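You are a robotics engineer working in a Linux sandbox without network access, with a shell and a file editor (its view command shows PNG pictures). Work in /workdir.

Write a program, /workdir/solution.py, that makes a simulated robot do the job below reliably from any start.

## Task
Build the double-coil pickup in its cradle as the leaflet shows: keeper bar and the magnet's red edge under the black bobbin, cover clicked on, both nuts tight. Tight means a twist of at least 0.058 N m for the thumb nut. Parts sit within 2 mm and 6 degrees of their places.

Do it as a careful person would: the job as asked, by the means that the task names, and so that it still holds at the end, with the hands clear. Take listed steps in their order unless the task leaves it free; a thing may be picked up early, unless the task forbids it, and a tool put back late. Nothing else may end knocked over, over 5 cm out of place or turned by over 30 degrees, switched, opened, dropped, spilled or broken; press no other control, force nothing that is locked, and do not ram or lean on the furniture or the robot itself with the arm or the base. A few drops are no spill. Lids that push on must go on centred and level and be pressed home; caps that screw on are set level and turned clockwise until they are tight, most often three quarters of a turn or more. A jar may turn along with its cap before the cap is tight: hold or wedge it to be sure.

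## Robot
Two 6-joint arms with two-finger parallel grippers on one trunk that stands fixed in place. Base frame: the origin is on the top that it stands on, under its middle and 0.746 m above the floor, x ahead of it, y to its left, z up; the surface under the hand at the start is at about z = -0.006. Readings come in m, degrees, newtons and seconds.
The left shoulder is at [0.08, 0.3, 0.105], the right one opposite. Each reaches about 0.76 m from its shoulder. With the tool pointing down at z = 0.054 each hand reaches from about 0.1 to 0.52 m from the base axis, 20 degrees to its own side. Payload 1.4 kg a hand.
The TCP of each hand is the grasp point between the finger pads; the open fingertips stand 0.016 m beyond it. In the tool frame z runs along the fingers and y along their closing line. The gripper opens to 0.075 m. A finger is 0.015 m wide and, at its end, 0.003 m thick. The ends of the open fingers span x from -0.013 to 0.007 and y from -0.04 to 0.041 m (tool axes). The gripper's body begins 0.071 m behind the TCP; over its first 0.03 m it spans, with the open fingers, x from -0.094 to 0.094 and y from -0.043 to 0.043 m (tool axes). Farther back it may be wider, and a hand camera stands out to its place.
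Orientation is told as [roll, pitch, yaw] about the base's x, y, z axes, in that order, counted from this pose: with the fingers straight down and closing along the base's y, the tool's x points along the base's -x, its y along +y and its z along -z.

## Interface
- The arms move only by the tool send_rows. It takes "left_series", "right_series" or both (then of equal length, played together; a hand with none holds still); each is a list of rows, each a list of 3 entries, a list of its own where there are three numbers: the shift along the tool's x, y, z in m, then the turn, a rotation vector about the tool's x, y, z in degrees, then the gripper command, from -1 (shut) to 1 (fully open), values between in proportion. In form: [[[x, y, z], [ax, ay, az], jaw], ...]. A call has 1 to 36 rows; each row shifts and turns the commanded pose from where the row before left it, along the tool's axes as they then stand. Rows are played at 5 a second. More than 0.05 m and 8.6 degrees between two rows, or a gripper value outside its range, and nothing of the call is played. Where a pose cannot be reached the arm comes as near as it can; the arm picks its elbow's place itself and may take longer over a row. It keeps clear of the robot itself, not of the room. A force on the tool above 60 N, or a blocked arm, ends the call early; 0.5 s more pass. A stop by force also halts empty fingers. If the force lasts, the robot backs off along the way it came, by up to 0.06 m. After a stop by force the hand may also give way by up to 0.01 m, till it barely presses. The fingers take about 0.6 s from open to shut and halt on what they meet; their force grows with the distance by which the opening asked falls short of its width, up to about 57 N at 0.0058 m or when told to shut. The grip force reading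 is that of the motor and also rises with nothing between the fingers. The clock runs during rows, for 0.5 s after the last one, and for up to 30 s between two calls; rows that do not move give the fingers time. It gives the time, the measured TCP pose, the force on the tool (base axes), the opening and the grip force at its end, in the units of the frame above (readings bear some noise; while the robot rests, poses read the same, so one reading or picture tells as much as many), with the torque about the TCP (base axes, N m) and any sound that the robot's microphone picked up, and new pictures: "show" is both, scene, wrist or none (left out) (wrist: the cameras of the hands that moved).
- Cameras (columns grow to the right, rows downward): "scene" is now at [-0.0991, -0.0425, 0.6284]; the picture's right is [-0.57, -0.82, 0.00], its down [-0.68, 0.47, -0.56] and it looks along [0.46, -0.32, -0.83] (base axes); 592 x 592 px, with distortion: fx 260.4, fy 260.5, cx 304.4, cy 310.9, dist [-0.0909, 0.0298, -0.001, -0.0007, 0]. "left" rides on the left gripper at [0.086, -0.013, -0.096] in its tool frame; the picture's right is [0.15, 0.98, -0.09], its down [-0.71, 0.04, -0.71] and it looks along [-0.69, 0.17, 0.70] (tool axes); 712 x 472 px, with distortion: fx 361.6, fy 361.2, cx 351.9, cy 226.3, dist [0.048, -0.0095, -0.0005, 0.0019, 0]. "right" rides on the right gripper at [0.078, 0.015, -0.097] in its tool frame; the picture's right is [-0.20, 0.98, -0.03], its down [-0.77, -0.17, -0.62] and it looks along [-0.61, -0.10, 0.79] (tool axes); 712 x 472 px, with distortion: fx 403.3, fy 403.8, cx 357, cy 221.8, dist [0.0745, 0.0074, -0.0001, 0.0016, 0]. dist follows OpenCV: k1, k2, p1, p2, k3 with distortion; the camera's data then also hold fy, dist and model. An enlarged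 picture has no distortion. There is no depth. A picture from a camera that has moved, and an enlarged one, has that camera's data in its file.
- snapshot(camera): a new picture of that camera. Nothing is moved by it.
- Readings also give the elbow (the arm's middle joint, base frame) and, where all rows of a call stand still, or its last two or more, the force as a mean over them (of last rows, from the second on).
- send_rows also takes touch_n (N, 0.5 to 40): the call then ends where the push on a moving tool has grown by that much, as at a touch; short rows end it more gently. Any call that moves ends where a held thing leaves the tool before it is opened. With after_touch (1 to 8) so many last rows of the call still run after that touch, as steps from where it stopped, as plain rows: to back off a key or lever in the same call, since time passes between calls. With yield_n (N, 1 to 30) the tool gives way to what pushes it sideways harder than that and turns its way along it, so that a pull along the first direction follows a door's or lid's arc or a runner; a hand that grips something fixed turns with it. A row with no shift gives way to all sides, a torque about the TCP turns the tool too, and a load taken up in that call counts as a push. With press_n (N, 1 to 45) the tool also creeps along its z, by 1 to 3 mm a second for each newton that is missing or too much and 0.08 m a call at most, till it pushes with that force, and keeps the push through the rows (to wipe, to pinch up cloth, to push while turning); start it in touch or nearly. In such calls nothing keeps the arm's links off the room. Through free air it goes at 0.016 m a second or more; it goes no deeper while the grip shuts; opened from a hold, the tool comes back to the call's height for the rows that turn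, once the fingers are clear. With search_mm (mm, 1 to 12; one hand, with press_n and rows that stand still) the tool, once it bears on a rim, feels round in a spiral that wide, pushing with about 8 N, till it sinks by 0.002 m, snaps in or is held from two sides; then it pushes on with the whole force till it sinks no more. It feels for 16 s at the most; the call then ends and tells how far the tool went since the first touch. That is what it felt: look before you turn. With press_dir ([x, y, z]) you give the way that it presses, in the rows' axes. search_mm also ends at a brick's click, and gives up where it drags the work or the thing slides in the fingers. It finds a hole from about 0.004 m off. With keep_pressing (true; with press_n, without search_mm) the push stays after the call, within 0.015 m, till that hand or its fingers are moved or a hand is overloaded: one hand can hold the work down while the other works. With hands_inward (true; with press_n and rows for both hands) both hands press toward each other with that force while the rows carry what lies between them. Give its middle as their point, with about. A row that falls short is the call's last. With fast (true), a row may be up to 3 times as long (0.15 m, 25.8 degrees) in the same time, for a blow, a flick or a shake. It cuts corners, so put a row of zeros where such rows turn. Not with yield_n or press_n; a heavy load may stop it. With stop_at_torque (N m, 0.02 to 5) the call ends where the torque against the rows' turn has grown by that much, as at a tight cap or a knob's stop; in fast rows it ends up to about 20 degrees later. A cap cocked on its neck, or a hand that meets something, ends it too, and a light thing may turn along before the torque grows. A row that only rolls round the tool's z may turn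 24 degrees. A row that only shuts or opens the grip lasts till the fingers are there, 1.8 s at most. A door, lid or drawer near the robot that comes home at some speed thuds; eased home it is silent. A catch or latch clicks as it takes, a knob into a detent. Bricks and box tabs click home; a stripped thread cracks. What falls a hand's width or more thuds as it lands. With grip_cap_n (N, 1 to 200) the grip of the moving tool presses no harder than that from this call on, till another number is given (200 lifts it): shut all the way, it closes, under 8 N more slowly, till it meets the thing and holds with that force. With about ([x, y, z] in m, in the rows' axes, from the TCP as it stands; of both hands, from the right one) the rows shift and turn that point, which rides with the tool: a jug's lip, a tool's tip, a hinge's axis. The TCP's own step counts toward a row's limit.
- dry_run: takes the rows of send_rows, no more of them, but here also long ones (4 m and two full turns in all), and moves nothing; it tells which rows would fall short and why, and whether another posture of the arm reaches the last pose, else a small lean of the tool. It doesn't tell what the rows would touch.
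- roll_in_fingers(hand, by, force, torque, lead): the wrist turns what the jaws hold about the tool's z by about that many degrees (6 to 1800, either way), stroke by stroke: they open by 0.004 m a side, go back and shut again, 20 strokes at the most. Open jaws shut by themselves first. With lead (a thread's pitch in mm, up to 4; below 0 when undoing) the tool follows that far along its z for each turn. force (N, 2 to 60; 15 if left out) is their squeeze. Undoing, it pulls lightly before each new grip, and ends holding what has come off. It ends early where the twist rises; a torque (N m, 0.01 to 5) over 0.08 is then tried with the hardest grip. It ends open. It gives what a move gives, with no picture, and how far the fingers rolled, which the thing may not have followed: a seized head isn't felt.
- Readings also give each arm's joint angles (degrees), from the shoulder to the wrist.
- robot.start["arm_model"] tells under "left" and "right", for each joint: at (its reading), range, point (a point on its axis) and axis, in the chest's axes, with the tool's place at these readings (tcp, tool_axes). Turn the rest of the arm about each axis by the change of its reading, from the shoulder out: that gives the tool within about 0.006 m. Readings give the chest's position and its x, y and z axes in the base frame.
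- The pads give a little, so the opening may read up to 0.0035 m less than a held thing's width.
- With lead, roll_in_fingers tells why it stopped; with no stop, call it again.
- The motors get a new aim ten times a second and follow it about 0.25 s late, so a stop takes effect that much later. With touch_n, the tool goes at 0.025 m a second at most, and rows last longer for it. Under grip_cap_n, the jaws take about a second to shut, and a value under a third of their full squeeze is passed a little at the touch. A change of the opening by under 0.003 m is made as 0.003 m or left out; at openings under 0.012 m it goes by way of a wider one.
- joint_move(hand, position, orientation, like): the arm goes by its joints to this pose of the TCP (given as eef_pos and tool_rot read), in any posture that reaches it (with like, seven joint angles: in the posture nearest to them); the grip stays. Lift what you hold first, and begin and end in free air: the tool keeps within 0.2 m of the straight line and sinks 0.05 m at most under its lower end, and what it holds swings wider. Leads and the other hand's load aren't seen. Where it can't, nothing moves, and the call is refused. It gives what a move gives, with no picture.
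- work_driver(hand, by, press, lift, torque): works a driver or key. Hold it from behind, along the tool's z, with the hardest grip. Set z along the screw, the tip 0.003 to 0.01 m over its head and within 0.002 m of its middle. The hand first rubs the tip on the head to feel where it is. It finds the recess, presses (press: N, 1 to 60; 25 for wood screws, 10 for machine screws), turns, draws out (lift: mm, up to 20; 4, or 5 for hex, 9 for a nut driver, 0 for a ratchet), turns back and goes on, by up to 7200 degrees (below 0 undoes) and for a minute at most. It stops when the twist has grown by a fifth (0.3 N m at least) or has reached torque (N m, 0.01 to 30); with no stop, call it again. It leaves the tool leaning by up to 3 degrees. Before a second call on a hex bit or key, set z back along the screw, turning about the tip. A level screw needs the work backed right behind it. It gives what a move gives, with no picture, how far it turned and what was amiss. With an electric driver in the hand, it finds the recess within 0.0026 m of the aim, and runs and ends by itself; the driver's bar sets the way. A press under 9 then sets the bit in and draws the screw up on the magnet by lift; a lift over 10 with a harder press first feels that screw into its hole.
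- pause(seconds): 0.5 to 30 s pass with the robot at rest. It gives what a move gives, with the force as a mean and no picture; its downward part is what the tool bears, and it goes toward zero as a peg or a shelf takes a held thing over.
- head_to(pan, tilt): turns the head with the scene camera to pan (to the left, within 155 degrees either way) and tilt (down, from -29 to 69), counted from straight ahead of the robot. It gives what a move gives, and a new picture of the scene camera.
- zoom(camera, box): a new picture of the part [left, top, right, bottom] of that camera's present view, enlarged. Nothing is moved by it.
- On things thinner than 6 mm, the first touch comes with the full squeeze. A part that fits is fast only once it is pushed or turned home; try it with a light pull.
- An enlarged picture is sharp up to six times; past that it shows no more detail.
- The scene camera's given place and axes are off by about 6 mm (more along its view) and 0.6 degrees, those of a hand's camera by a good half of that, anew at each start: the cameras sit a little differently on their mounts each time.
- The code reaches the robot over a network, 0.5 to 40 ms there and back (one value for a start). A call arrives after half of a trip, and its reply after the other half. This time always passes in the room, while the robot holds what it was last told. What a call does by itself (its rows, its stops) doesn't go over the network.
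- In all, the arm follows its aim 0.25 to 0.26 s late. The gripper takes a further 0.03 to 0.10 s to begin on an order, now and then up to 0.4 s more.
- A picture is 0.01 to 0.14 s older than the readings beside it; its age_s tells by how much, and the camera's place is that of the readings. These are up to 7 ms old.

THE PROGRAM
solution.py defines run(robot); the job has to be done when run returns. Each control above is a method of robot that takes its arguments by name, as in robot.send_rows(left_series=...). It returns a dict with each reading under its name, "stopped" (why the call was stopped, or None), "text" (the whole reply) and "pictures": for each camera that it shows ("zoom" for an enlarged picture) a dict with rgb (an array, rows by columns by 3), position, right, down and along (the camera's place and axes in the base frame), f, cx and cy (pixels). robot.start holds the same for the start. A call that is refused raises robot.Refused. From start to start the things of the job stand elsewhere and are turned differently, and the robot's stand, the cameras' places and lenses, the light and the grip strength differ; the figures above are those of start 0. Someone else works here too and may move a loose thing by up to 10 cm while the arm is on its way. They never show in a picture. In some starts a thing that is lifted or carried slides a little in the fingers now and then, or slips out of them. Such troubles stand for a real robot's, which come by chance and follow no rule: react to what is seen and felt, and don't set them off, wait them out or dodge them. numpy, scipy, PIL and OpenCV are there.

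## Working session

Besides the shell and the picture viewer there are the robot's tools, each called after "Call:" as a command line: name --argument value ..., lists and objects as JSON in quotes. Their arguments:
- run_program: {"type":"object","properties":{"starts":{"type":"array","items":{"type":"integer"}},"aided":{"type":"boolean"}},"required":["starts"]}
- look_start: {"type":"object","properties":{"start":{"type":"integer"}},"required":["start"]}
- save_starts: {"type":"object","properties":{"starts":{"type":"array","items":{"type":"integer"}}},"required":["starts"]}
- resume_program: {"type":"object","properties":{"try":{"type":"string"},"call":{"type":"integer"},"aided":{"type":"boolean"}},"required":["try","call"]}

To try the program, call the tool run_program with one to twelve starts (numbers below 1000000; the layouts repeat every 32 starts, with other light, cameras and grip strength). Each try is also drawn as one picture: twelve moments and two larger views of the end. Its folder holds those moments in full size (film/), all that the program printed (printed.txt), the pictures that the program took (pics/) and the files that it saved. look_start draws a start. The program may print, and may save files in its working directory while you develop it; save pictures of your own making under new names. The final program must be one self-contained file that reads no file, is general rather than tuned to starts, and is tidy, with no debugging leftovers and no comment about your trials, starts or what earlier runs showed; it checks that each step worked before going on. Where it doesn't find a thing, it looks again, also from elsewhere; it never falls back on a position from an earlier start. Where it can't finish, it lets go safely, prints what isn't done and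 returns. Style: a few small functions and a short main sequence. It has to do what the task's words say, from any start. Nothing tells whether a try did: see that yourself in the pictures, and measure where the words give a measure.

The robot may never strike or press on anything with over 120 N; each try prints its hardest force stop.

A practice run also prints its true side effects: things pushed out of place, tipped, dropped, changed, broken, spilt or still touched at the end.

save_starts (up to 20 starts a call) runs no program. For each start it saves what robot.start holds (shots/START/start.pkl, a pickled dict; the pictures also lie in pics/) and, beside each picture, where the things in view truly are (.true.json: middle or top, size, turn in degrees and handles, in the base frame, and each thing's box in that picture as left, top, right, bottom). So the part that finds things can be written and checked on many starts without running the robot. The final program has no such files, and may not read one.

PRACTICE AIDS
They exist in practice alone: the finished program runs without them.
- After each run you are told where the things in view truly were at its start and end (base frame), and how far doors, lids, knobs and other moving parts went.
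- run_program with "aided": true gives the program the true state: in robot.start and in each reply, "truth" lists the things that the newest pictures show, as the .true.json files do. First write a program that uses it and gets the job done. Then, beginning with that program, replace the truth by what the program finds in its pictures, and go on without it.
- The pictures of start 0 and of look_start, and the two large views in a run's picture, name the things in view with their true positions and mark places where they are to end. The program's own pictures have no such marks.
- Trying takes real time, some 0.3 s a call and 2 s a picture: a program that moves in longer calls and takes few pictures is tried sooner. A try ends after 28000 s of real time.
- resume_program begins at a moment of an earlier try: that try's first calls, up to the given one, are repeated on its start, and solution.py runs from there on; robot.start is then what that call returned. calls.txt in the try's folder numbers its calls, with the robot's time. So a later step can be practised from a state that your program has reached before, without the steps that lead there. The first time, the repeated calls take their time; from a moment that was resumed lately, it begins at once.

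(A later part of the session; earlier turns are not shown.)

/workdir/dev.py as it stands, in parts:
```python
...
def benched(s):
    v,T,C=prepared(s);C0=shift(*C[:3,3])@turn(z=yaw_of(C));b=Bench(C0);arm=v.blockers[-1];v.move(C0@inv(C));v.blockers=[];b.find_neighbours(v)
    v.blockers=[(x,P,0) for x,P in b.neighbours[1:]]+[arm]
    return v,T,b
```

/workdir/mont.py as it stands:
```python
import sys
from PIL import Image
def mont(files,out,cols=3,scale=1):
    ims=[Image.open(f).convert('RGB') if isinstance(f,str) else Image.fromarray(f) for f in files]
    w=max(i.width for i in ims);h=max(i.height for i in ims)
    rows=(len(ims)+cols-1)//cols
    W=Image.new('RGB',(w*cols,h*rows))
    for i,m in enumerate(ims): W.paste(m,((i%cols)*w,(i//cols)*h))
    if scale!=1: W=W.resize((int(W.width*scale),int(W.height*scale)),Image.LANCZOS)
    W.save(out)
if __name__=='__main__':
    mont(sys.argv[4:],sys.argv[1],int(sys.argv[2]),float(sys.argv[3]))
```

```bash
cd /workdir && cat src/f_bench.py tmp/f_job_old.py
```

```text
# ---------------------------------------------------------------- what stands where

class Bench:
    """The cradle's pose, the fixed things round it, and the poses of the loose and the seated parts."""

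    def __init__(self, cradle):
        self.cradle, self.neighbours, self.loose, self.seated = cradle, [], {}, {}

    def spot(self, x=0.0, y=0.0, z=0.0, yaw=0.0):
        """A pose given at nominal size in the cradle's frame."""
        return self.cradle @ shift(*np.array([x, y, z]) * Shape.scale) @ turn(z=yaw)

    def find_neighbours(self, view):
        table = self.spot(z=TABLE)
        board, scale = best_size(view, NEXT_BOARD, table @ shift(-590), [1.5, 1.5, 0.1, 0.01, 0.01, 0.1])
        leaflet = best(locate(view, LEAFLET_CORNER, table @ shift(-210, 160), [55, 22, 0.1, 0.1, 0.1, 6], 3000)
                       for _ in range(3))
        DBG.log('neighbours', board.share, scale, leaflet.share, six_of(inv(table) @ leaflet.T))  #D
        self.neighbours = [(NEXT_BOARD.resized(scale), board.T), (LEAFLET, leaflet.T), (BIN, table),
                           (LEAFLET, table @ shift(-817, 150)), (ROBOT_FEET, np.eye(4))]

    def built(self):
        return Group([(BASE, np.eye(4))] + [(part.shape, inv(self.cradle) @ T) for part, T in self.seated.items()])

    def solids(self, but=None):
        parts = [(part.shape, T) for part, T in {**self.loose, **self.seated}.items() if part is not but]
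        return Group([(TABLE_TOP, self.spot(z=TABLE)), (WORK_BOARD, self.cradle)] + self.neighbours + parts)

    def resting(self, part, T, camera):
        """Pose T, slid along a camera's line of sight until the part lies on something."""
        solids = self.solids(part)
        for height in np.arange(T[2, 3] + 25, T[2, 3] - 30, -0.25):
            if solids.clearance(part.shape.points(along_sight(T, camera, height))).min() < -2:
                return along_sight(T, camera, height + 2.1)
        return T

    def colour(self, view, part, T):
        """The colour along the part's nearest edge, or the magnet's red one, balanced by the board's wood."""
        length, width, height = np.array(part.size) * Shape.scale
        lines = [carry(T, np.linspace((-0.3 * length, y, z), (0.3 * length, y, z), 15))
                 for y in (width / 2 - 1.4, 1.4 - width / 2) for z in (height - 0.6, 0.6)]
        line = lines[0] if part is BAR_MAGNET else min(lines, key=lambda points: norm(points[7] - view.camera[:3, 3]))
        board = carry(self.spot(z=BOARD), [(x, y, 0) for x in range(-255, 256, 10) for y in range(-85, 86, 10)])
        board = board[view.sees(board) & ~self.solids().hides(board + [0, 0, 2], view.camera[:3, 3], 1)]
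        wood = np.median(sample(view.rgb, view.project(board)), axis=0) if len(board) > 12 else WOOD
        rgb = np.median(sample(view.rgb, view.project(line)), axis=0) * WOOD / np.maximum(wood, 1)
        return cv2.cvtColor(np.float32([[rgb / max(255, rgb.max())]]), cv2.COLOR_RGB2Lab)[0, 0]

    def identify(self, view, part, guess, reach, slant=0.5):
        """The part's pose near a guess, and which way round it is."""
        def twin(T):
            return T @ part.middle @ turn(*part.twin) @ inv(part.middle)

        def evidence(fit):
            return (fit.share - 0.35) * fit.count * (1 + part.tint(*self.colour(view, part, fit.T)))

        if part.twin is None:
            return outline(view, part, guess, reach, slant)
        fit = best(outline(view, part, T, reach, slant) for T in (guess, twin(guess)))
        other = refine(view, part.shape, twin(fit.T), [0.5, 0.5, 0.5, 0.2, 0.2, 0.2])
        DBG.log('twins', part.name, *[x for f in (fit, other) for x in (int(tilt_of(f.T)), f.share, f.count, evidence(f))])  #D
        return max(fit, other, key=evidence)

    def search(self, view, part):
        """Look for a part all over an overhead view, and note where it lies."""
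        if part.shape not in view.leads:
            edge = turn(z=yaw_of(self.cradle))
            tips = [np.eye(4)] + [turn(*carry(edge @ turn(z=way), (20, 0, 0))) for way in range(0, 360, 90)]
            flat = [tip @ turn(z=yaw) for tip in tips for yaw in ([0] if part.round else range(0, 180, 6))]
            on_side = [turn(z=yaw) @ turn(x=face) for face in part.faces[1:2] for yaw in range(0, 180, 6)]
            attitudes = [attitude @ inv(part.middle) for attitude in flat + on_side]
            view.leads[part.shape] = scan(view, part.shape, attitudes, (self.spot(z=BOARD) @ part.middle)[2, 3])
        taken = [T[:3, 3] for other, T in {**self.loose, **self.seated}.items() if other.shape is part.shape]
        fits = [Fit(None, 0.6)]
        for k, lead in enumerate(view.leads[part.shape][:40]):
            if best(fits).share > 0.85 - 0.007 * k:
                break
            rough = locate(view, part.shape, lead, [2, 2, 2, 3, 3, 3])
            if rough.share > 0.4 and (part is BAR_MAGNET or part.tint(*self.colour(view, part, rough.T))):
                fit = self.identify(view, part, rough.T, 2)
                fit.T = self.resting(part, fit.T, view.camera)
                if part.tint(*self.colour(view, part, fit.T)) and all(norm(fit.T[:3, 3] - at) > 7 for at in taken):
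                    fits.append(fit)
        if best(fits).T is not None:
            self.loose[part] = best(fits).T
            DBG.log('FOUND', part.name, k, np.array([f.share for f in fits[1:]]), six_of(inv(self.cradle) @ self.loose[part]).round(), self.colour(view, part, self.loose[part]).round())  #D

    def free_spots(self, part):
        """Poses on the board or the table with flat, free room for the part and the fingers."""
        solids, radius = self.solids(part), part.size[0] / 2 + 8
        disc = np.array([(x, y, 0) for x in np.linspace(-1, 1, 21) for y in np.linspace(-1, 1, 21)])
        disc = disc[norm(disc) <= 1]
        spots = [self.spot(x, y, BOARD if y > -100 else TABLE) for x in range(-220, 221, 20) for y in range(-220, 61, 20)]
        return [T for T in spots if solids.clearance(carry(T, disc * (radius + 12) + [0, 0, 4])).min() > 3
                and solids.clearance(carry(T, disc * radius - [0, 0, 1])).max() < 0]


# ---------------------------------------------------------------- ways to take a part

class Hold:
    """One arm's grip on a part: `pose` is the hand's in the part's frame."""

    def __init__(self, bench, arm, part, attitude):
        self.bench, self.arm, self.part, self.solids = bench, arm, part, bench.solids(part)
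        points = part.shape.points(inv(part.middle @ attitude))
        _, y, z = points[np.abs(points[:, 0]) < 5].T
        top = min(z[side * y > np.max(side * y) - 0.15].max() for side in BOTH)
        self.square = attitude[2, 2] > 0.999 and (part.round or abs(attitude[1, 1]) > 0.999)
        tips = (part.hold - part.size[2] / 2) * Shape.scale if self.square else top - 7.5
        self.pose = part.middle @ attitude @ shift(z=tips)
        self.slack = max(0.0, top - min(3.4, part.size[2] - 0.8) - tips)
        self.width, self.spare = np.ptp(y), 10.0

    def cost(self, T):
        """How awkward the hold is for the arm with the part at T."""
        hand = T @ self.pose
        lean = tilt_of(hand) / (39 if self.arm.side == "right" else 28)
        if lean > 1 or not 100 < self.arm.distance(hand) < 600:
            return np.inf
        room = self.solids.clearance(carry(hand, Fingers.BULK)).min()
        if room < 5 or self.arm.posture(hand, 6) is None or self.arm.posture(hand @ shift(z=22), 3) is None:
            return np.inf
        return 1 + 0.5 * lean ** 2 + 4 / room + (self.arm.side == "left")

    def adapt(self, T):
        """Shift the grip, and narrow the opening, till the fingers have room; tells at what cost."""
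        if self.cost(T) == np.inf:
            return np.inf
        options = [(0.1 * z + 0.1 * abs(x) + (10 - spare) ** 2 / 20, x, z, spare) for spare in (10, 7, 4)
                   for x in ((0,) if self.part.round else (0, -3, 3)) for z in np.linspace(0, self.slack, 5)]
        for extra, x, z, spare in sorted(options):
            skin = Fingers(min(WIDE_OPEN, self.width + spare)).skin
            if self.solids.clearance(carry(T @ self.pose @ shift(x, 0, z), skin)).min() > -0.3:
                cost = self.cost(T) + extra
                self.pose, self.spare = self.pose @ shift(x, 0, z), spare
                return cost
        return np.inf

    def seat(self):
        """The part's frame on the cradle if it can be fitted with this hold, else None."""
        if self.square and self.arm.side == "right":
            for yaw in (90,) if self.part.round else (180, 0):
                turned = wrap(yaw - yaw_of(self.pose))
                seat = self.bench.spot(*self.part.at, yaw=turned)
                if (self.part is not BAR_MAGNET or abs(turned) < 90) and self.arm.posture(seat @ self.pose, 6) is not None:
                    return seat
        return None


def holds_of(bench, arms, part):
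    across = [turn(x=-face) @ lean for face in part.faces
              for lean in [turn(y=angle) for angle in (0, -18, 18, -36, 36)] + [turn(x=14), turn(x=-14)]]
    by_the_ends = [turn(x=-angle) @ turn(z=90) for angle in range(0, max(part.faces) + 1, 18)]
    all_round = [turn(z=angle) for angle in (30, 60, 120, 150) if part.round]
    holds = [Hold(bench, arm, part, attitude @ turn(z=way))
             for arm in arms for attitude in across + by_the_ends + all_round for way in (0, 180)]
    return [hold for hold in holds if hold.width < WIDE_OPEN - 1.5]


def lay_downs(part, spot):
    """Pairs of the pose in which the part is let go on a spot, and the one into which it falls."""
    def on_spot(yaw, roll):
        T = turn(z=yaw) @ turn(x=roll) @ inv(part.middle)
        return spot @ shift(z=-part.shape.points(T)[:, 2].min()) @ T

    return [(on_spot(yaw, face + short), on_spot(yaw, face)) for yaw in range(0, 360, 30) for face in part.faces
            for short in (0, 18) if face + short <= max(part.faces)]


def plan(bench, arms, part, tried):
    """The next hold, and where to lay the part down with it if it has to be turned or handed on first."""
    T, holds = bench.loose[part], holds_of(bench, arms, part)
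    first = np.array([hold.adapt(T) + 1.5 * tried[k] for k, hold in enumerate(holds)])
    left = np.array([np.inf if hold.seat() is None else 0.0 for hold in holds])
    if np.min(first + left) < np.min(first) + 2.5:
        return holds, np.argmin(first + left), None
    start = holds[np.argmin(first)].arm
    spots = sorted(bench.free_spots(part), key=lambda spot: abs(arms[0].distance(spot) - 300)
                   + 2 * max(0, start.distance(spot) - 380) + 0.2 * norm(gap(spot, T)[:3]))
    for spot in spots[:12:4] if np.isfinite(first).any() else []:
        pairs, remaining = lay_downs(part, spot), left
        put, take = (np.array([[hold.cost(pair[k]) for hold in holds] for pair in pairs]) for k in (0, 1))
        for _ in range(3):
            onward = put + np.min(take + remaining, axis=1, keepdims=True)
            remaining = np.minimum(remaining, onward.min(axis=0))
        k = np.argmin(first + onward.min(axis=0))
        if np.isfinite(first[k] + onward[:, k].min()):
            return holds, k, pairs[np.argmin(onward[:, k])]
    raise Trouble("no way to take the " + part.name)


# ---------------------------------------------------------------- the job

class Job:
    def __init__(self, robot):
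        self.robot = robot
        self.right, self.left = Arm(robot, "right"), Arm(robot, "left")
        self.cradle = None
        self.seated = {}

    def spot(self, x=0.0, y=0.0, z=0.0):
        """A pose given at nominal size in the cradle's frame."""
        return self.cradle @ shift(*np.array([x, y, z]) * Shape.scale)

    def travel(self, arm, target, run_in=20.0):
        """Rise, cross over everything, and come in along the fingers."""
        clear = self.spot(z=SCREW_TOP)[2, 3] + 28
        ends = [arm.hand @ shift(z=10), target @ shift(z=run_in)]
        tops = [arm.within_reach(shift(z=max(0.0, clear - T[2, 3])) @ T) for T in ends]
        arm.go(arm.within_reach(ends[0]), *tops, arm.within_reach(ends[1]))
        arm.go(target, stride=8)

    def learn_fingers(self, arm):
        view = arm.look(box(arm.hand, 24, 105, -3, 25))
        view.blockers, fingers = [], Fingers(arm.opening)
        T = explore(view, fingers, arm.hand, [4, 4, 4, 0.01, 0.01, 0.01], (16, 12, 8, 6, 4, 3, 2, 1.5, 1))
        fit = refine(view, fingers, T, [5, 5, 5, 0.1, 0.1, 0.1])
        DBG.log('fingers', fit.share, six_of(inv(arm.hand) @ fit.T)); DBG.pic('fingers', view, [(fingers, fit.T)])  #D
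        arm.camera = inv(fit.T) @ view.camera

    def calibrate(self):
        arm, sights = self.right, []
        side = self.spot(z=PLATE) @ turn(z=180)
        ahead = shift(*side[:3, 3]) @ turn(z=arm.bearing(side))
        stops = [ahead @ shift(z=60), ahead @ turn(z=-70) @ shift(-15, 0, 45), ahead @ turn(z=-75) @ shift(-100, 0, 55), ahead @ shift(50, 0, 70) @ turn(x=18),
                 ahead @ shift(-30, 0, 45) @ turn(x=-15, y=-15), side @ shift(-90, 0, 55), side @ shift(-10, 0, 35)]
        for k, stop in enumerate(stops):
            self.travel(arm, stop) if k == 0 else arm.go(arm.within_reach(stop))
            if k == 0:
                self.learn_fingers(arm)
            self.sight(sights, False)
        arm.open_to(30)
        arm.go(self.spot(z=PLATE + 6) @ turn(z=180), stride=6)
        self.sight(sights, False)
        arm.sink(self.spot(z=PLATE - 6) @ turn(z=180), TOUCH + 2)
        self.sight(sights, True)
        arm.camera = turn(*arm.errors[13:16]) @ arm.camera
        arm.errors[13:16] = 0
        arm.go(arm.hand @ shift(z=30))

    def sight(self, sights, touching):
        arm = self.right
        view = arm.look(box(self.cradle, 145, 85, -10, 20))
        loose = 1.0 if len(sights) < 3 else 0.5
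        T = explore(view, CRADLE, self.cradle, loose * np.array([7, 7, 5, 2, 2, 3]), (16, 12, 8, 8, 6, 4, 3, 2, 1.5, 1))
        fit = refine(view, CRADLE, T, [10] * 6)
        if touching:
            fit = locate(view, BASE, fit.T, [0.5, 0.5, 0.1, 0.05, 0.05, 0.5])
        DBG.pic('sight', view, [(CRADLE, fit.T)], '%.2f' % fit.share); DBG.keep('sight', view, guess=self.cradle)  #D
        seen = inv(view.camera) @ fit.T
        sights.append((arm.read, arm.angles, pose(seen[:3, 3] / Shape.scale, seen[:3, :3]), touching))
        doubt = np.r_[0.01, 2, 2, 2, 2, 3, 0.5, 0.5, 2, 1.5, 1, 1, 1, 0.25, 0.25, 0.25, 1, 1]

        def misfit(x):
            cradle, rows = self.cradle @ shift(*x[18:21]) @ turn(z=x[21]), [x[:18] / doubt, [(x[22] - 1) / 0.03]]
            for read, angles, seen, touch in sights:
                in_hand = arm.camera @ pose(seen[:3, 3] * x[22], seen[:3, :3])
                rows.append(gap(cradle, arm.truly(read, angles, x[:18]) @ in_hand) / [0.5, 0.5, 0.3, 0.15, 0.15, 0.2])
                rows.append([touch * (inv(in_hand)[2, 3] - PLATE * x[22]) / 0.1])
            return np.concatenate(rows)

        result = least_squares(misfit, np.r_[arm.errors, 0, 0, 0, 0, Shape.scale], x_scale="jac", max_nfev=12)
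        x = result.x
        arm.errors, Shape.scale = x[:18], x[22]
        self.cradle = self.cradle @ shift(*x[18:21]) @ turn(z=x[21])
        DBG.log('sight', fit.share, 'cost', result.cost, 'scale %.4f' % x[22], six_of(self.cradle), x[:18] if touching else '')  #D

    def measure(self, arm, part, guess, spread):
        view = arm.look(box(guess, *part.size[:2] + 8 * spread[0], 0, part.size[2]), 5)
        fit = locate(view, part.shape, guess, spread)
        DBG.log('measure', part.name, fit.share, six_of(inv(guess) @ fit.T), 'z', (inv(self.cradle) @ fit.T)[2, 3] / Shape.scale); DBG.pic('measure', view, [(part.shape, fit.T)], '%.2f' % fit.share); DBG.keep('measure', view, guess=guess, part=part.name, fit=fit.T)  #D
        return fit.T

    def pick(self, part, guess):
        arm = self.right
        if part.round:
            guess = shift(*guess[:3, 3]) @ turn(z=arm.bearing(guess))
        elif part.name != "magnet" and abs(wrap(yaw_of(guess) - arm.bearing(guess))) > 90:
            guess = guess @ turn(z=180)
        grasp = shift(z=part.hold * Shape.scale)
        arm.trim = np.zeros(6)
        arm.jaw = WIDE_OPEN
        self.travel(arm, guess @ shift(z=25) @ grasp)
        T = self.measure(arm, part, guess, np.array([4, 4, 2, 0.4, 0.4, 3]))
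        arm.jaw = min(WIDE_OPEN, part.size[1] + 30)
        arm.go(T @ shift(z=8) @ grasp, stride=6)
        T = self.measure(arm, part, T, np.array([1.5, 1.5, 1.5, 0.3, 0.3, 1]))
        arm.jaw = min(WIDE_OPEN, part.size[1] + 10)
        if part.round:
            arm.sink(T @ shift(z=-20), step=2.5)
            ground = arm.hand[2, 3]
            arm.go(T @ shift(z=4) @ grasp, stride=8)
            T = along_sight(T, arm.hand @ arm.camera, ground + (RESTS - BOARD) * Shape.scale)
            T = self.measure(arm, part, T, np.array([1.5, 1.5, 0.02, 0.3, 0.3, 1]))
        arm.sink(T @ grasp, step=3)
        arm.settle(T @ grasp, 1.0, 0.8)
        for attempt in range(5):
            if attempt:
                arm.open_to(part.size[1] + 10)
                arm.nudge([0, 0, gap(arm.hand, T @ grasp)[2], 0, 0, 0])
            arm.grip(25)
            DBG.log('gripped', arm.opening, part.size[1] * Shape.scale, six_of(inv(T @ grasp) @ arm.hand))  #D
            if abs(gap(arm.hand, T @ grasp)[2]) < (0.6 if part.floor - part.hold > part.entry - 3 else 1.5):
                break
        return inv(grasp @ offset(six_of(inv(T @ grasp) @ arm.hand) * [1, 0, 1, 0, 1, 0]))

    def built(self):
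        return Group([(BASE, np.eye(4))] + [(part.shape, T) for part, T in self.seated.items()])

    def register(self, view):
        """Correct the hand's pose, and the view's, by where the work is seen."""
        arm, built = self.right, self.built()
        view.move(arm.truly(arm.read, arm.angles, arm.errors) @ inv(arm.hand))
        fit = locate(view, built, self.cradle, [1.2, 1.2, 0.4, 0.15, 0.15, 0.5])
        DBG.pic('work', view, [(built, fit.T)] + [b[:2] for b in view.blockers[1:]], '%.2f' % fit.share)  #D
        view.move(self.cradle @ inv(fit.T))
        arm.trim = gap(arm.truly(arm.read, arm.angles, arm.errors), view.camera @ inv(arm.camera))
        return fit

    def watch(self, part, held):
        """One picture tells how the part sits in the fingers, and where the hand is over the work."""
        arm = self.right
        view = arm.look(np.vstack([box(self.spot(), 104, 50, 0, 25), box(arm.hand @ held, *part.size[:2] + 4, 0, part.size[2])]))
        DBG.keep('watch', view, part=part.name, hand=arm.hand, held=held, cradle=self.cradle, seated={p.name: T for p, T in self.seated.items()})  #D
        own = locate(view, part.shape, arm.hand @ held, [1, 0.3, 0.5, 0.4, 1, 0.4])
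        held = inv(arm.hand) @ own.T
        view.blockers.append((part.shape, own.T, 0.8))
        fit = self.register(view)
        DBG.log('watch', own.share, 'held', six_of(held).round(1), fit.share, fit.count, 'trim', arm.trim[:3].round(1), 'off', six_of(inv(self.spot(*part.at) @ turn(z=180)) @ arm.hand @ held).round(1), 'F', arm.push)  #D
        return held

    def insert(self, part, gripped):
        """Set the part down on its guides, lifting it and aiming anew until it goes on."""
        arm = self.right
        seat = self.spot(*part.at) @ turn(z=90 if part.round else 180)
        entry = part.entry * Shape.scale
        self.travel(arm, seat @ shift(z=entry + 6) @ inv(gripped))
        for k in range(20):
            held = self.watch(part, gripped)
            lowest = max(part.seat * Shape.scale, part.floor * Shape.scale + held[2, 3])
            x, y, z = (inv(seat) @ arm.hand @ held)[:3, 3]
            if (z < entry - 1.3 and norm([x, y]) < 1.5) or (z < lowest + 0.6 and norm([x / 2, y]) < 0.4):
                break
            aim = seat @ shift(*carry(turn(z=137.5 * k), [0.3 * np.sqrt(max(0, k - 2)), 0, 0]))
            arm.settle(aim @ shift(z=max(entry, lowest) + 1.7) @ inv(held), 0.5, 0.9)
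            if k:
                arm.sink(aim @ shift(z=entry - 2.5) @ inv(held))
        else:
            raise Trouble("the " + part.name + " does not go on")
        sunk = arm.sink(seat @ shift(z=lowest) @ inv(held), TOUCH + 2, 2)
        DBG.log('SUNK', part.name, sunk, 'pecks', k); self.watch(part, gripped)  #D

    def release(self, part):
        arm = self.right
        arm.open_to(arm.opening + 8)
        arm.go(arm.hand @ shift(z=20), stride=8)

    def inspect(self, part):
        arm = self.right
        arm.jaw = WIDE_OPEN
        arm.go(self.spot(z=44) @ turn(z=90 if part.round else 180))
        view = arm.look(box(self.spot(), 112, 60, 0, 30))
        DBG.keep('inspect', view, part=part.name, cradle=self.cradle, seated={p.name: T for p, T in self.seated.items()})  #D
        seat = self.spot(*part.at, part.seat)
        view.blockers.append((part.shape, seat, 1.0))
        self.register(view)
        view.blockers[-1] = (self.built(), self.cradle, -0.5)
        fit = locate(view, part.shape, seat, [1, 1, 1.5, 2, 2, 1])
        DBG.log('INSPECT', part.name, fit.share, six_of(inv(seat) @ fit.T)); DBG.pic('inspect', view, [(part.shape, fit.T)], '%.2f' % fit.share)  #D
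        return inv(self.cradle) @ fit.T

    def press(self, part, force):
        arm = self.right
        top = self.spot(*part.at, part.seat + part.size[2]) @ turn(z=180)
        arm.open_to(32 * Shape.scale if part.shape is COVER else 0)
        arm.go(top @ shift(z=8), stride=8)
        arm.settle(top @ shift(z=6), 0.7, 1.5)
        arm.sink(top @ shift(z=-3), step=2)
        arm.sink(top @ shift(z=-12), force, 4)
        arm.go(top @ shift(z=15), stride=8)

    def stroke(self, part, start, end, torque, pace=15):
        """Turn the gripped nut about its screw, bearing lightly down on it."""
        arm = self.right
        height = arm.hand[2, 3]
        try:
            arm.go(*self.arc(part, start, end, height - 2, pace)[1:], fast=pace > 8, stop_at_torque=torque)
        except Trouble:
            pass
        DBG.log('stroke', bool(arm.reply["stopped"]), wrap(yaw_of(arm.hand) - arm.bearing(arm.hand)), arm.reply['right_ft_torque'][2], arm.reply['right_contact_force'], six_of(inv(self.spot(*part.at)) @ arm.hand)[:3].round(1), arm.reply['right_finger_force'])  #D
        return bool(arm.reply["stopped"])

    def arc(self, part, start, end, height, pace):
        axis = shift(*self.spot(*part.at)[:2, 3], height)
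        yaws = self.right.bearing(axis) + np.linspace(start, end, int(abs(end - start) / pace) + 2)
        return [axis @ turn(z=yaw) for yaw in yaws]
```

```bash
cd /workdir; cat dbg.py dev.py t2.py build.py e_collect.py e.py L
```

```text
import pickle,time,os
class DBG:
    spent={};f=None;n=0;t0=time.time();on=False;truth={};robot=None;t=0
    @classmethod
    def start(c,robot):
        c.on=True;c.f=open('log.txt','w',buffering=1);c.m=open('moves.txt','w',buffering=1);os.makedirs('dbg',exist_ok=True);c.robot=robot;c.calls=0
        np.set_printoptions(suppress=True,linewidth=200,precision=2)
        c.see(robot.start)
        class Wrap:
            start=robot.start;Refused=robot.Refused
            def __getattr__(s,k):
                def call(**kw):
                    t0=time.time();d=getattr(robot,k)(**kw);c.spent[k]=c.spent.get(k,0)+time.time()-t0;c.calls+=1;c.see(d);c.t=d.get('t',c.t)
                    x=[l for l in d['text'].split('\n') if not l.startswith(('t:','left_','right_','chest','head','right joints','left joints')) and 'times; it has' not in l]
                    if x and k!='dry_run':c.log('TEXT',k,' | '.join(x)[:400])
                    return d
                return call
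        return Wrap()
    @classmethod
    def see(c,d):
        new={}
        for t in d.get('truth') or []:new.setdefault(t['name'],[]).append(t)
        c.truth.update(new)
    @classmethod
    def log(c,*a):
        if c.on:print(f'[{c.calls} {c.t:.0f}s]',*[round(float(x),2) if isinstance(x,(float,np.floating)) else x for x in a],file=c.f)
    @classmethod
    def move(c,arm,aim):
        if c.on:print(c.calls,arm.side[0],'hand',six_of(arm.hand).round(1),'lag',gap(aim,arm.read).round(1),'F',arm.reply[arm.side+'_contact_force'],'w',round(arm.opening,1),arm.reply[arm.side+'_finger_force'],file=c.m)
    @classmethod
    def pic(c,tag,view,items,text=''):
        if not c.on:return
        c.n+=1;im=view.rgb.copy()
        for shape,T in items:
            b=view.blockers;view.blockers=[x for x in b if not (x[0] is shape and norm(x[1][:3,3]-T[:3,3])<3)];P,D=view.edges(shape,T);view.blockers=b
            if not len(P):continue
            m=view.match(carry(T,P),D@T[:3,:3].T,0)
            for p,g in zip(view.project(carry(T,P)),m):cv2.circle(im,(int(round(p[0]*16)),int(round(p[1]*16))),10,(0,255,0) if g>.15 else (255,0,255),-1,cv2.LINE_AA,4)
        t=f'{c.calls} {tag} {text}';cv2.putText(im,t,(3,16),0,.6,(0,0,0),3);cv2.putText(im,t,(3,16),0,.6,(255,255,0),1)
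        cv2.imwrite(f'dbg/{c.calls:04d}_{tag.replace(" ","_")}.jpg',im[...,::-1])
    @classmethod
    def keep(c,tag,view,**kw):
        if c.on:pickle.dump(dict(png=cv2.imencode('.png',view.rgb)[1],focal=view.focal,centre=view.centre,camera=view.camera,scale=Shape.scale,truth=c.truth,
            blockers=[(c.name(s),T,m) for s,T,m in view.blockers],**kw),open(f'dbg/{c.calls:04d}_{tag.replace(" ","_")}.pkl','wb'))
    @classmethod
    def name(c,s):
        return s.half*2 if isinstance(s,Fingers) else [k for k,v in globals().items() if v is s][0]
    @classmethod
    def save(c,job,tag):
        d={k:v for k,v in vars(job).items() if k not in('robot','right','left','scene')}
        d={k:({p.name:T for p,T in v.items()} if isinstance(v,dict) else v) for k,v in d.items()}
        arms={s:{k:v for k,v in vars(getattr(job,s)).items() if k not in('robot','reply')} for s in('right','left')}
        pickle.dump((d,arms,Shape.scale,c.calls,c.truth,job.robot.start),open(f'state_{tag.replace(" ","_")}.pkl','wb'));c.log('SAVED',tag)
    @classmethod
    def restore(c,robot,f):
        d,arms,scale,c.calls,truth,start=pickle.load(open(f,'rb'));c.truth={**truth,**c.truth};robot.start=start;job=Job(robot);by={p.name:p for p in PARTS};Shape.scale=scale
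        for k,v in d.items():setattr(job,k,{by[n]:T for n,T in v.items()} if isinstance(v,dict) else v)
        for s in arms:vars(getattr(job,s)).update(arms[s])
        return job
import glob,pickle,time,sys,json
for _f in sorted(glob.glob('/workdir/src/*.py')):
    exec(compile(open(_f).read(),_f,'exec'))
exec(open('/workdir/dbg.py').read())
from mont import mont
np.set_printoptions(suppress=True,linewidth=200,precision=2)
def draw(view,items,scale=1,crop=None):
    im=cv2.resize(view.rgb,None,fx=scale,fy=scale,interpolation=cv2.INTER_CUBIC)
    allp=[]
    for k,(shape,T) in enumerate(items):
        P,D=view.edges(shape,T)
        if not len(P): continue
        m=view.match(carry(T,P),D@T[:3,:3].T,0)
        px=(view.project(carry(T,P))+.5)*scale-.5;allp.append(px)
        for p,g in zip(px,m):
            cv2.circle(im,(int(round(p[0]*16)),int(round(p[1]*16))),12,(0,255,0) if g>.15 else (255,0,255),-1,cv2.LINE_AA,4)
    if crop and allp:
        a=np.vstack(allp);c=((a.min(0)+a.max(0))/2).astype(int);w,h=crop
        x=int(np.clip(c[0]-w//2,0,max(0,im.shape[1]-w)));y=int(np.clip(c[1]-h//2,0,max(0,im.shape[0]-h)))
        im=im[y:y+h,x:x+w]
    return np.ascontiguousarray(im)
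def label(im,t):
    im=np.ascontiguousarray(im);cv2.putText(im,t,(3,14),0,.5,(0,0,0),3);cv2.putText(im,t,(3,14),0,.5,(255,255,0),1);return im
def bundle(make,par,free,views,Ts,its=6,reach=3,verbose=True):
    """fit model parameters and one pose per view"""
    from scipy.spatial import cKDTree
    for it in range(its):
        sh=make(par);shs=[]
        for k in free:
            q=dict(par);q[k]+=0.002;shs.append(make(q))
        H=np.eye(len(free))*.3;g=np.zeros(len(free));keep=[];res=[]
        for i,v in enumerate(views):
            Ts[i]=T=refine(v,sh,Ts[i],[30]*6,reaches=(reach,)).T
            eye=carry(inv(T),v.camera[:3,3]);P,D=v.edges(sh,T)
            px,n=v.trace(carry(T,P),D@T[:3,:3].T)
            where,st=v.crossings(px,n,reach);tr=st/(st+3)/(1+(where/(.5*reach))**2)**2;pk=tr.argmax(1);r=where[np.arange(len(P)),pk];w=tr.max(1)
            J=np.stack([np.sum((v.project(carry(T@offset(s),P))-px)*n,1)/.01 for s in np.eye(6)*.01],1)
            Jp=[]
            for s2 in shs:
                P2,_=s2.edges(eye);d,j=cKDTree(P2).query(P)
                Jp.append(np.clip(np.where(d<1,np.sum((v.project(carry(T,P2[j]))-px)*n,1)/.002,0),-30,30))
            Jp=np.array(Jp).T
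            A=(J.T*w)@J+np.eye(6)*1e-3;B=(J.T*w)@Jp
            H+=(Jp.T*w)@Jp-B.T@np.linalg.solve(A,B);g+=(Jp.T*w)@r-B.T@np.linalg.solve(A,(J.T*w)@r)
            keep.append((A,B,(J.T*w)@r));res.append(np.mean(np.abs(r)<.7))
        dx=np.linalg.solve(H,g)
        for k,d in zip(free,dx):par[k]+=d
        for i,(A,B,b) in enumerate(keep):Ts[i]=Ts[i]@offset(np.linalg.solve(A,b-B@dx))
    if verbose: print({k:round(float(v),2) for k,v in par.items()},np.round(res,2))
    return par,Ts

def load(f):
    d=pickle.load(open(f,'rb'));C=d['camera'];Shape.scale=d['scale']
    v=View(dict(rgb=cv2.imdecode(d['png'],1),f=d['focal'][0],fy=d['focal'][1],cx=d['centre'][0],cy=d['centre'][1],right=C[:3,0],down=C[:3,1],along=C[:3,2],position=C[:3,3]/1000))
    v.blockers=[(globals()[s] if isinstance(s,str) else Fingers(s),T,m) for s,T,m in d['blockers']]
    return v,d
def scene(s,tag='A'):
    r=[r for r in sorted(glob.glob(f'/workdir/runs/*_start{s}')) if glob.glob(r+f'/dbg/*_{tag}.pkl')][0]
    vs=[load(f) for f in sorted(glob.glob(r+f'/dbg/*_{tag}.pkl'))]
    truth={}
    for f in sorted(glob.glob(r+'/dbg/*_[AB].pkl')):
        for n,ts in pickle.load(open(f,'rb'))['truth'].items():
            for t in ts:
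                if all(norm(np.subtract(t['centre'],u['centre']))>.005 for u in truth.setdefault(n,[])):truth[n].append(t)
    return overhead([v for v,d in vs],(-40,-730),(570,290)),truth
STARTS=[32,33,34,35,37,43,44,45,46,48,49,50,56,62]
def prepared(s):
    v,T=scene(s);C,Shape.scale=pickle.load(open('/workdir/tmp/cradles.pkl','rb'))[s];G,nb,k,lf=pickle.load(open('/workdir/tmp/room.pkl','rb'))[s]
    class R:start=pickle.load(open('/workdir/shots/0/start.pkl','rb'))
    a=Arm(R,'right');a.angles=pickle.load(open(sorted(glob.glob(f'/workdir/runs/*_start{s}/dbg/*_A.pkl'))[0],'rb'))['angles']
    v.blockers=[(LEAFLET,lf,0),(LEAFLET,G@shift(-817,150),0),(ROBOT_FEET,np.eye(4),0),(a.bulk(),np.eye(4),0)]
    return v,T,C
NAMES={'keeper bar':'steel keeper bar','magnet':'bar magnet','cover':'pickup cover','left sleeve':'height sleeve','right sleeve':'height sleeve','left nut':'thumb nut','right nut':'thumb nut'}
class R0:start=pickle.load(open('/workdir/shots/0/start.pkl','rb'))
def benched(s):
    v,T,C=prepared(s);C0=shift(*C[:3,3])@turn(z=yaw_of(C));b=Bench(C0);arm=v.blockers[-1];v.move(C0@inv(C));v.blockers=[];b.find_neighbours(v)
    v.blockers=[(x,P,0) for x,P in b.neighbours[1:]]+[arm]
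    return v,T,b
from dev import *
for s in [int(a) for a in sys.argv[1:]]:
    v,T,b=benched(s);out=[];t=time.time();errs={}
    for p in PARTS:b.search(v,p)
    for p in PARTS:
        if p in b.loose and NAMES.get(p.name,p.name) in T:
            m=(b.loose[p]@p.middle)[:3,3];u=min(T[NAMES.get(p.name,p.name)],key=lambda u:norm(m-np.array(u['centre'])*1000));errs[p]=m-np.array(u['centre'])*1000,u
    e0=np.median([e for e,u in errs.values()],0)
    for p in PARTS:
        if p not in errs:out.append(p.name+(' MISSING' if p not in b.loose else ' ?'));continue
        e,u=errs[p]
        if norm(e-e0)>3.5 or abs(tilt_of(b.loose[p])-u['tilt'])>6:out.append('%s %s tilt %.0f/%d'%(p.name,(e-e0).round(),tilt_of(b.loose[p]),u['tilt']))
    print(s,'%.0fs'%(time.time()-t),' | '.join(out),flush=True)
    pickle.dump({p.name:P for p,P in b.loose.items()},open(f'tmp/loose{s}.pkl','wb'))
import sys,glob
src=''.join(open(f).read() for f in sorted(glob.glob('/workdir/src/*.py')))
if sys.argv[1]=='final':
    src=''.join(l for l in src.splitlines(True) if not l.rstrip().endswith('#D')).rstrip()+'\n'
else:
    src+=open('/workdir/dbg.py').read()+''.join(open(f).read() for f in sys.argv[2:])
compile(src,'solution.py','exec');open('/workdir/solution.py','w').write(src);print(len(src.splitlines()),'lines')
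def run(robot):
    robot=DBG.start(robot);a=Arm(robot,'right')
    def at(arm,az,r,z): return shift(*arm.pivots[0,:2])@turn(z=az)@shift(r,0,z)
    for az,tag,ys in((-100,'A',(-600,-360,-120,120)),(50,'B',(-600,-360))):
        a.go(at(a,a.bearing(a.hand),230,130),at(a,az,230,130),fast=True,stride=100)
        d=robot.head_to(pan=-10,tilt=58);plain=d['pictures']['scene'];v=View(plain);DBG.keep(tag,v,angles=a.angles)
        for x in (130,400):
            for y in ys:
                d=robot.zoom(camera='scene',box=frame(plain,v.camera,box(shift(x,y,0),280,250),6));DBG.keep(tag,View(d['pictures']['zoom']))
NAMES={'keeper bar':'steel keeper bar','magnet':'bar magnet','cover':'pickup cover','left sleeve':'height sleeve','right sleeve':'height sleeve','left nut':'thumb nut','right nut':'thumb nut'}
def run(robot):
    robot=DBG.start(robot);job=Job(robot);a=job.right
    def at(arm,az,r,z): return shift(*arm.pivots[0,:2])@turn(z=az)@shift(r,0,z)
    a.go(at(a,-100,280,110));robot.head_to(pan=-25,tilt=58);truth=dict(DBG.truth)
    def tp(t): return shift(t['centre'][0]*1000,t['centre'][1]*1000,t['foot_top_z'][0]*1000)@turn(z=t['yaw'])
    C=job.cradle=tp(truth['pickup base plate'][0]);DBG.log('true scale',truth['humbucker work board'][0]['size'][0]/.56*100)
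    job.calibrate()
    for p in PARTS[6:10]:
        DBG.save(job,p.name)
        if p.round:
            w=job.spot(235,-30,70);a.go(a.hand@shift(z=30),shift(*w[:3,3])@turn(z=a.bearing(w)));robot.snapshot(camera='right');truth=dict(DBG.truth)
        t=min(truth[NAMES.get(p.name,p.name)],key=lambda t:t['centre'][2])
        g=job.cradle@inv(C)@tp(t)
        if p.name=='magnet':g=g@turn(z=180*(abs(wrap(yaw_of(g)-a.bearing(g)))>90));MAGNET.rims=Shape([Prism(60,12.05,.2,0,3.2)],1).rims
        held=job.pick(p,g);job.insert(p,held)
        if 'nut' in p.name:
            def again(F,y0,y):
                z=job.spot(z=26)[2,3];a.open_to(22);a.go(*job.arc(p,wrap(yaw_of(a.hand)-a.bearing(a.hand)),y,z+1,20),fast=True)
                v=a.look(box(job.spot(*p.at),30,30,15,35),6);DBG.pic('nut',v,[]);DBG.keep('nut',v,cradle=job.cradle);DBG.log('nut',F,[(t['foot_top_z'][0],t['yaw']) for t in DBG.truth['thumb nut'][:1]+DBG.truth['pickup base plate']])
                a.settle(job.arc(p,y,y,z,9)[0],1.2,1.2);a.grip(F)
            job.stroke(p,0,-100,.08);stops=0
            for k in range(15):
                again(20,-100,100);stops+=job.stroke(p,100,-100,.08) and k>9
                if stops:break
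            for F,tq in((20,.08),(20,.12),(20,.2),(30,.2),(30,.3),(45,.45),(57,1)):
                again(F,0,20);job.stroke(p,20,-20,tq,4)
            again(20,0,0)
        job.release(p);T=job.inspect(p)
        if p.name=='cover': job.press(p,42);T=job.inspect(p)
        job.seated[p]=shift(*six_of(T)[:2]*(p.name!='cover'),p.seat*Shape.scale)@turn(z=yaw_of(T))
    a.go(a.hand@shift(z=40))
    DBG.log('spent',DBG.spent,time.time()-DBG.t0)
#!/bin/bash
# L start [grep pattern] : newest log of that start
R=$(ls -d /workdir/runs/*_start$1 | tail -1); grep -E "${2:-.}" $R/log.txt | sed 's/  */ /g; s/\[ /[/g; s/ \]/]/g' | cut -c1-${3:-220}
```

```bash
cd /workdir && rm -f tmp/a.png && cat > t3.py <<'E'
from dev import *
v,T,b=benched(43)
cv2.imwrite('tmp/a.png',cv2.resize(v.rgb,None,fx=.8,fy=.8,interpolation=cv2.INTER_AREA)[...,::-1])
print(v.rgb.shape)
E
python3 t3.py; nproc; free -g
```

```text
(976, 1632, 3)
2
               total        used        free      shared  buff/cache   available
Mem:               3           0           3           0           0           3
Swap:              0           0           0
```

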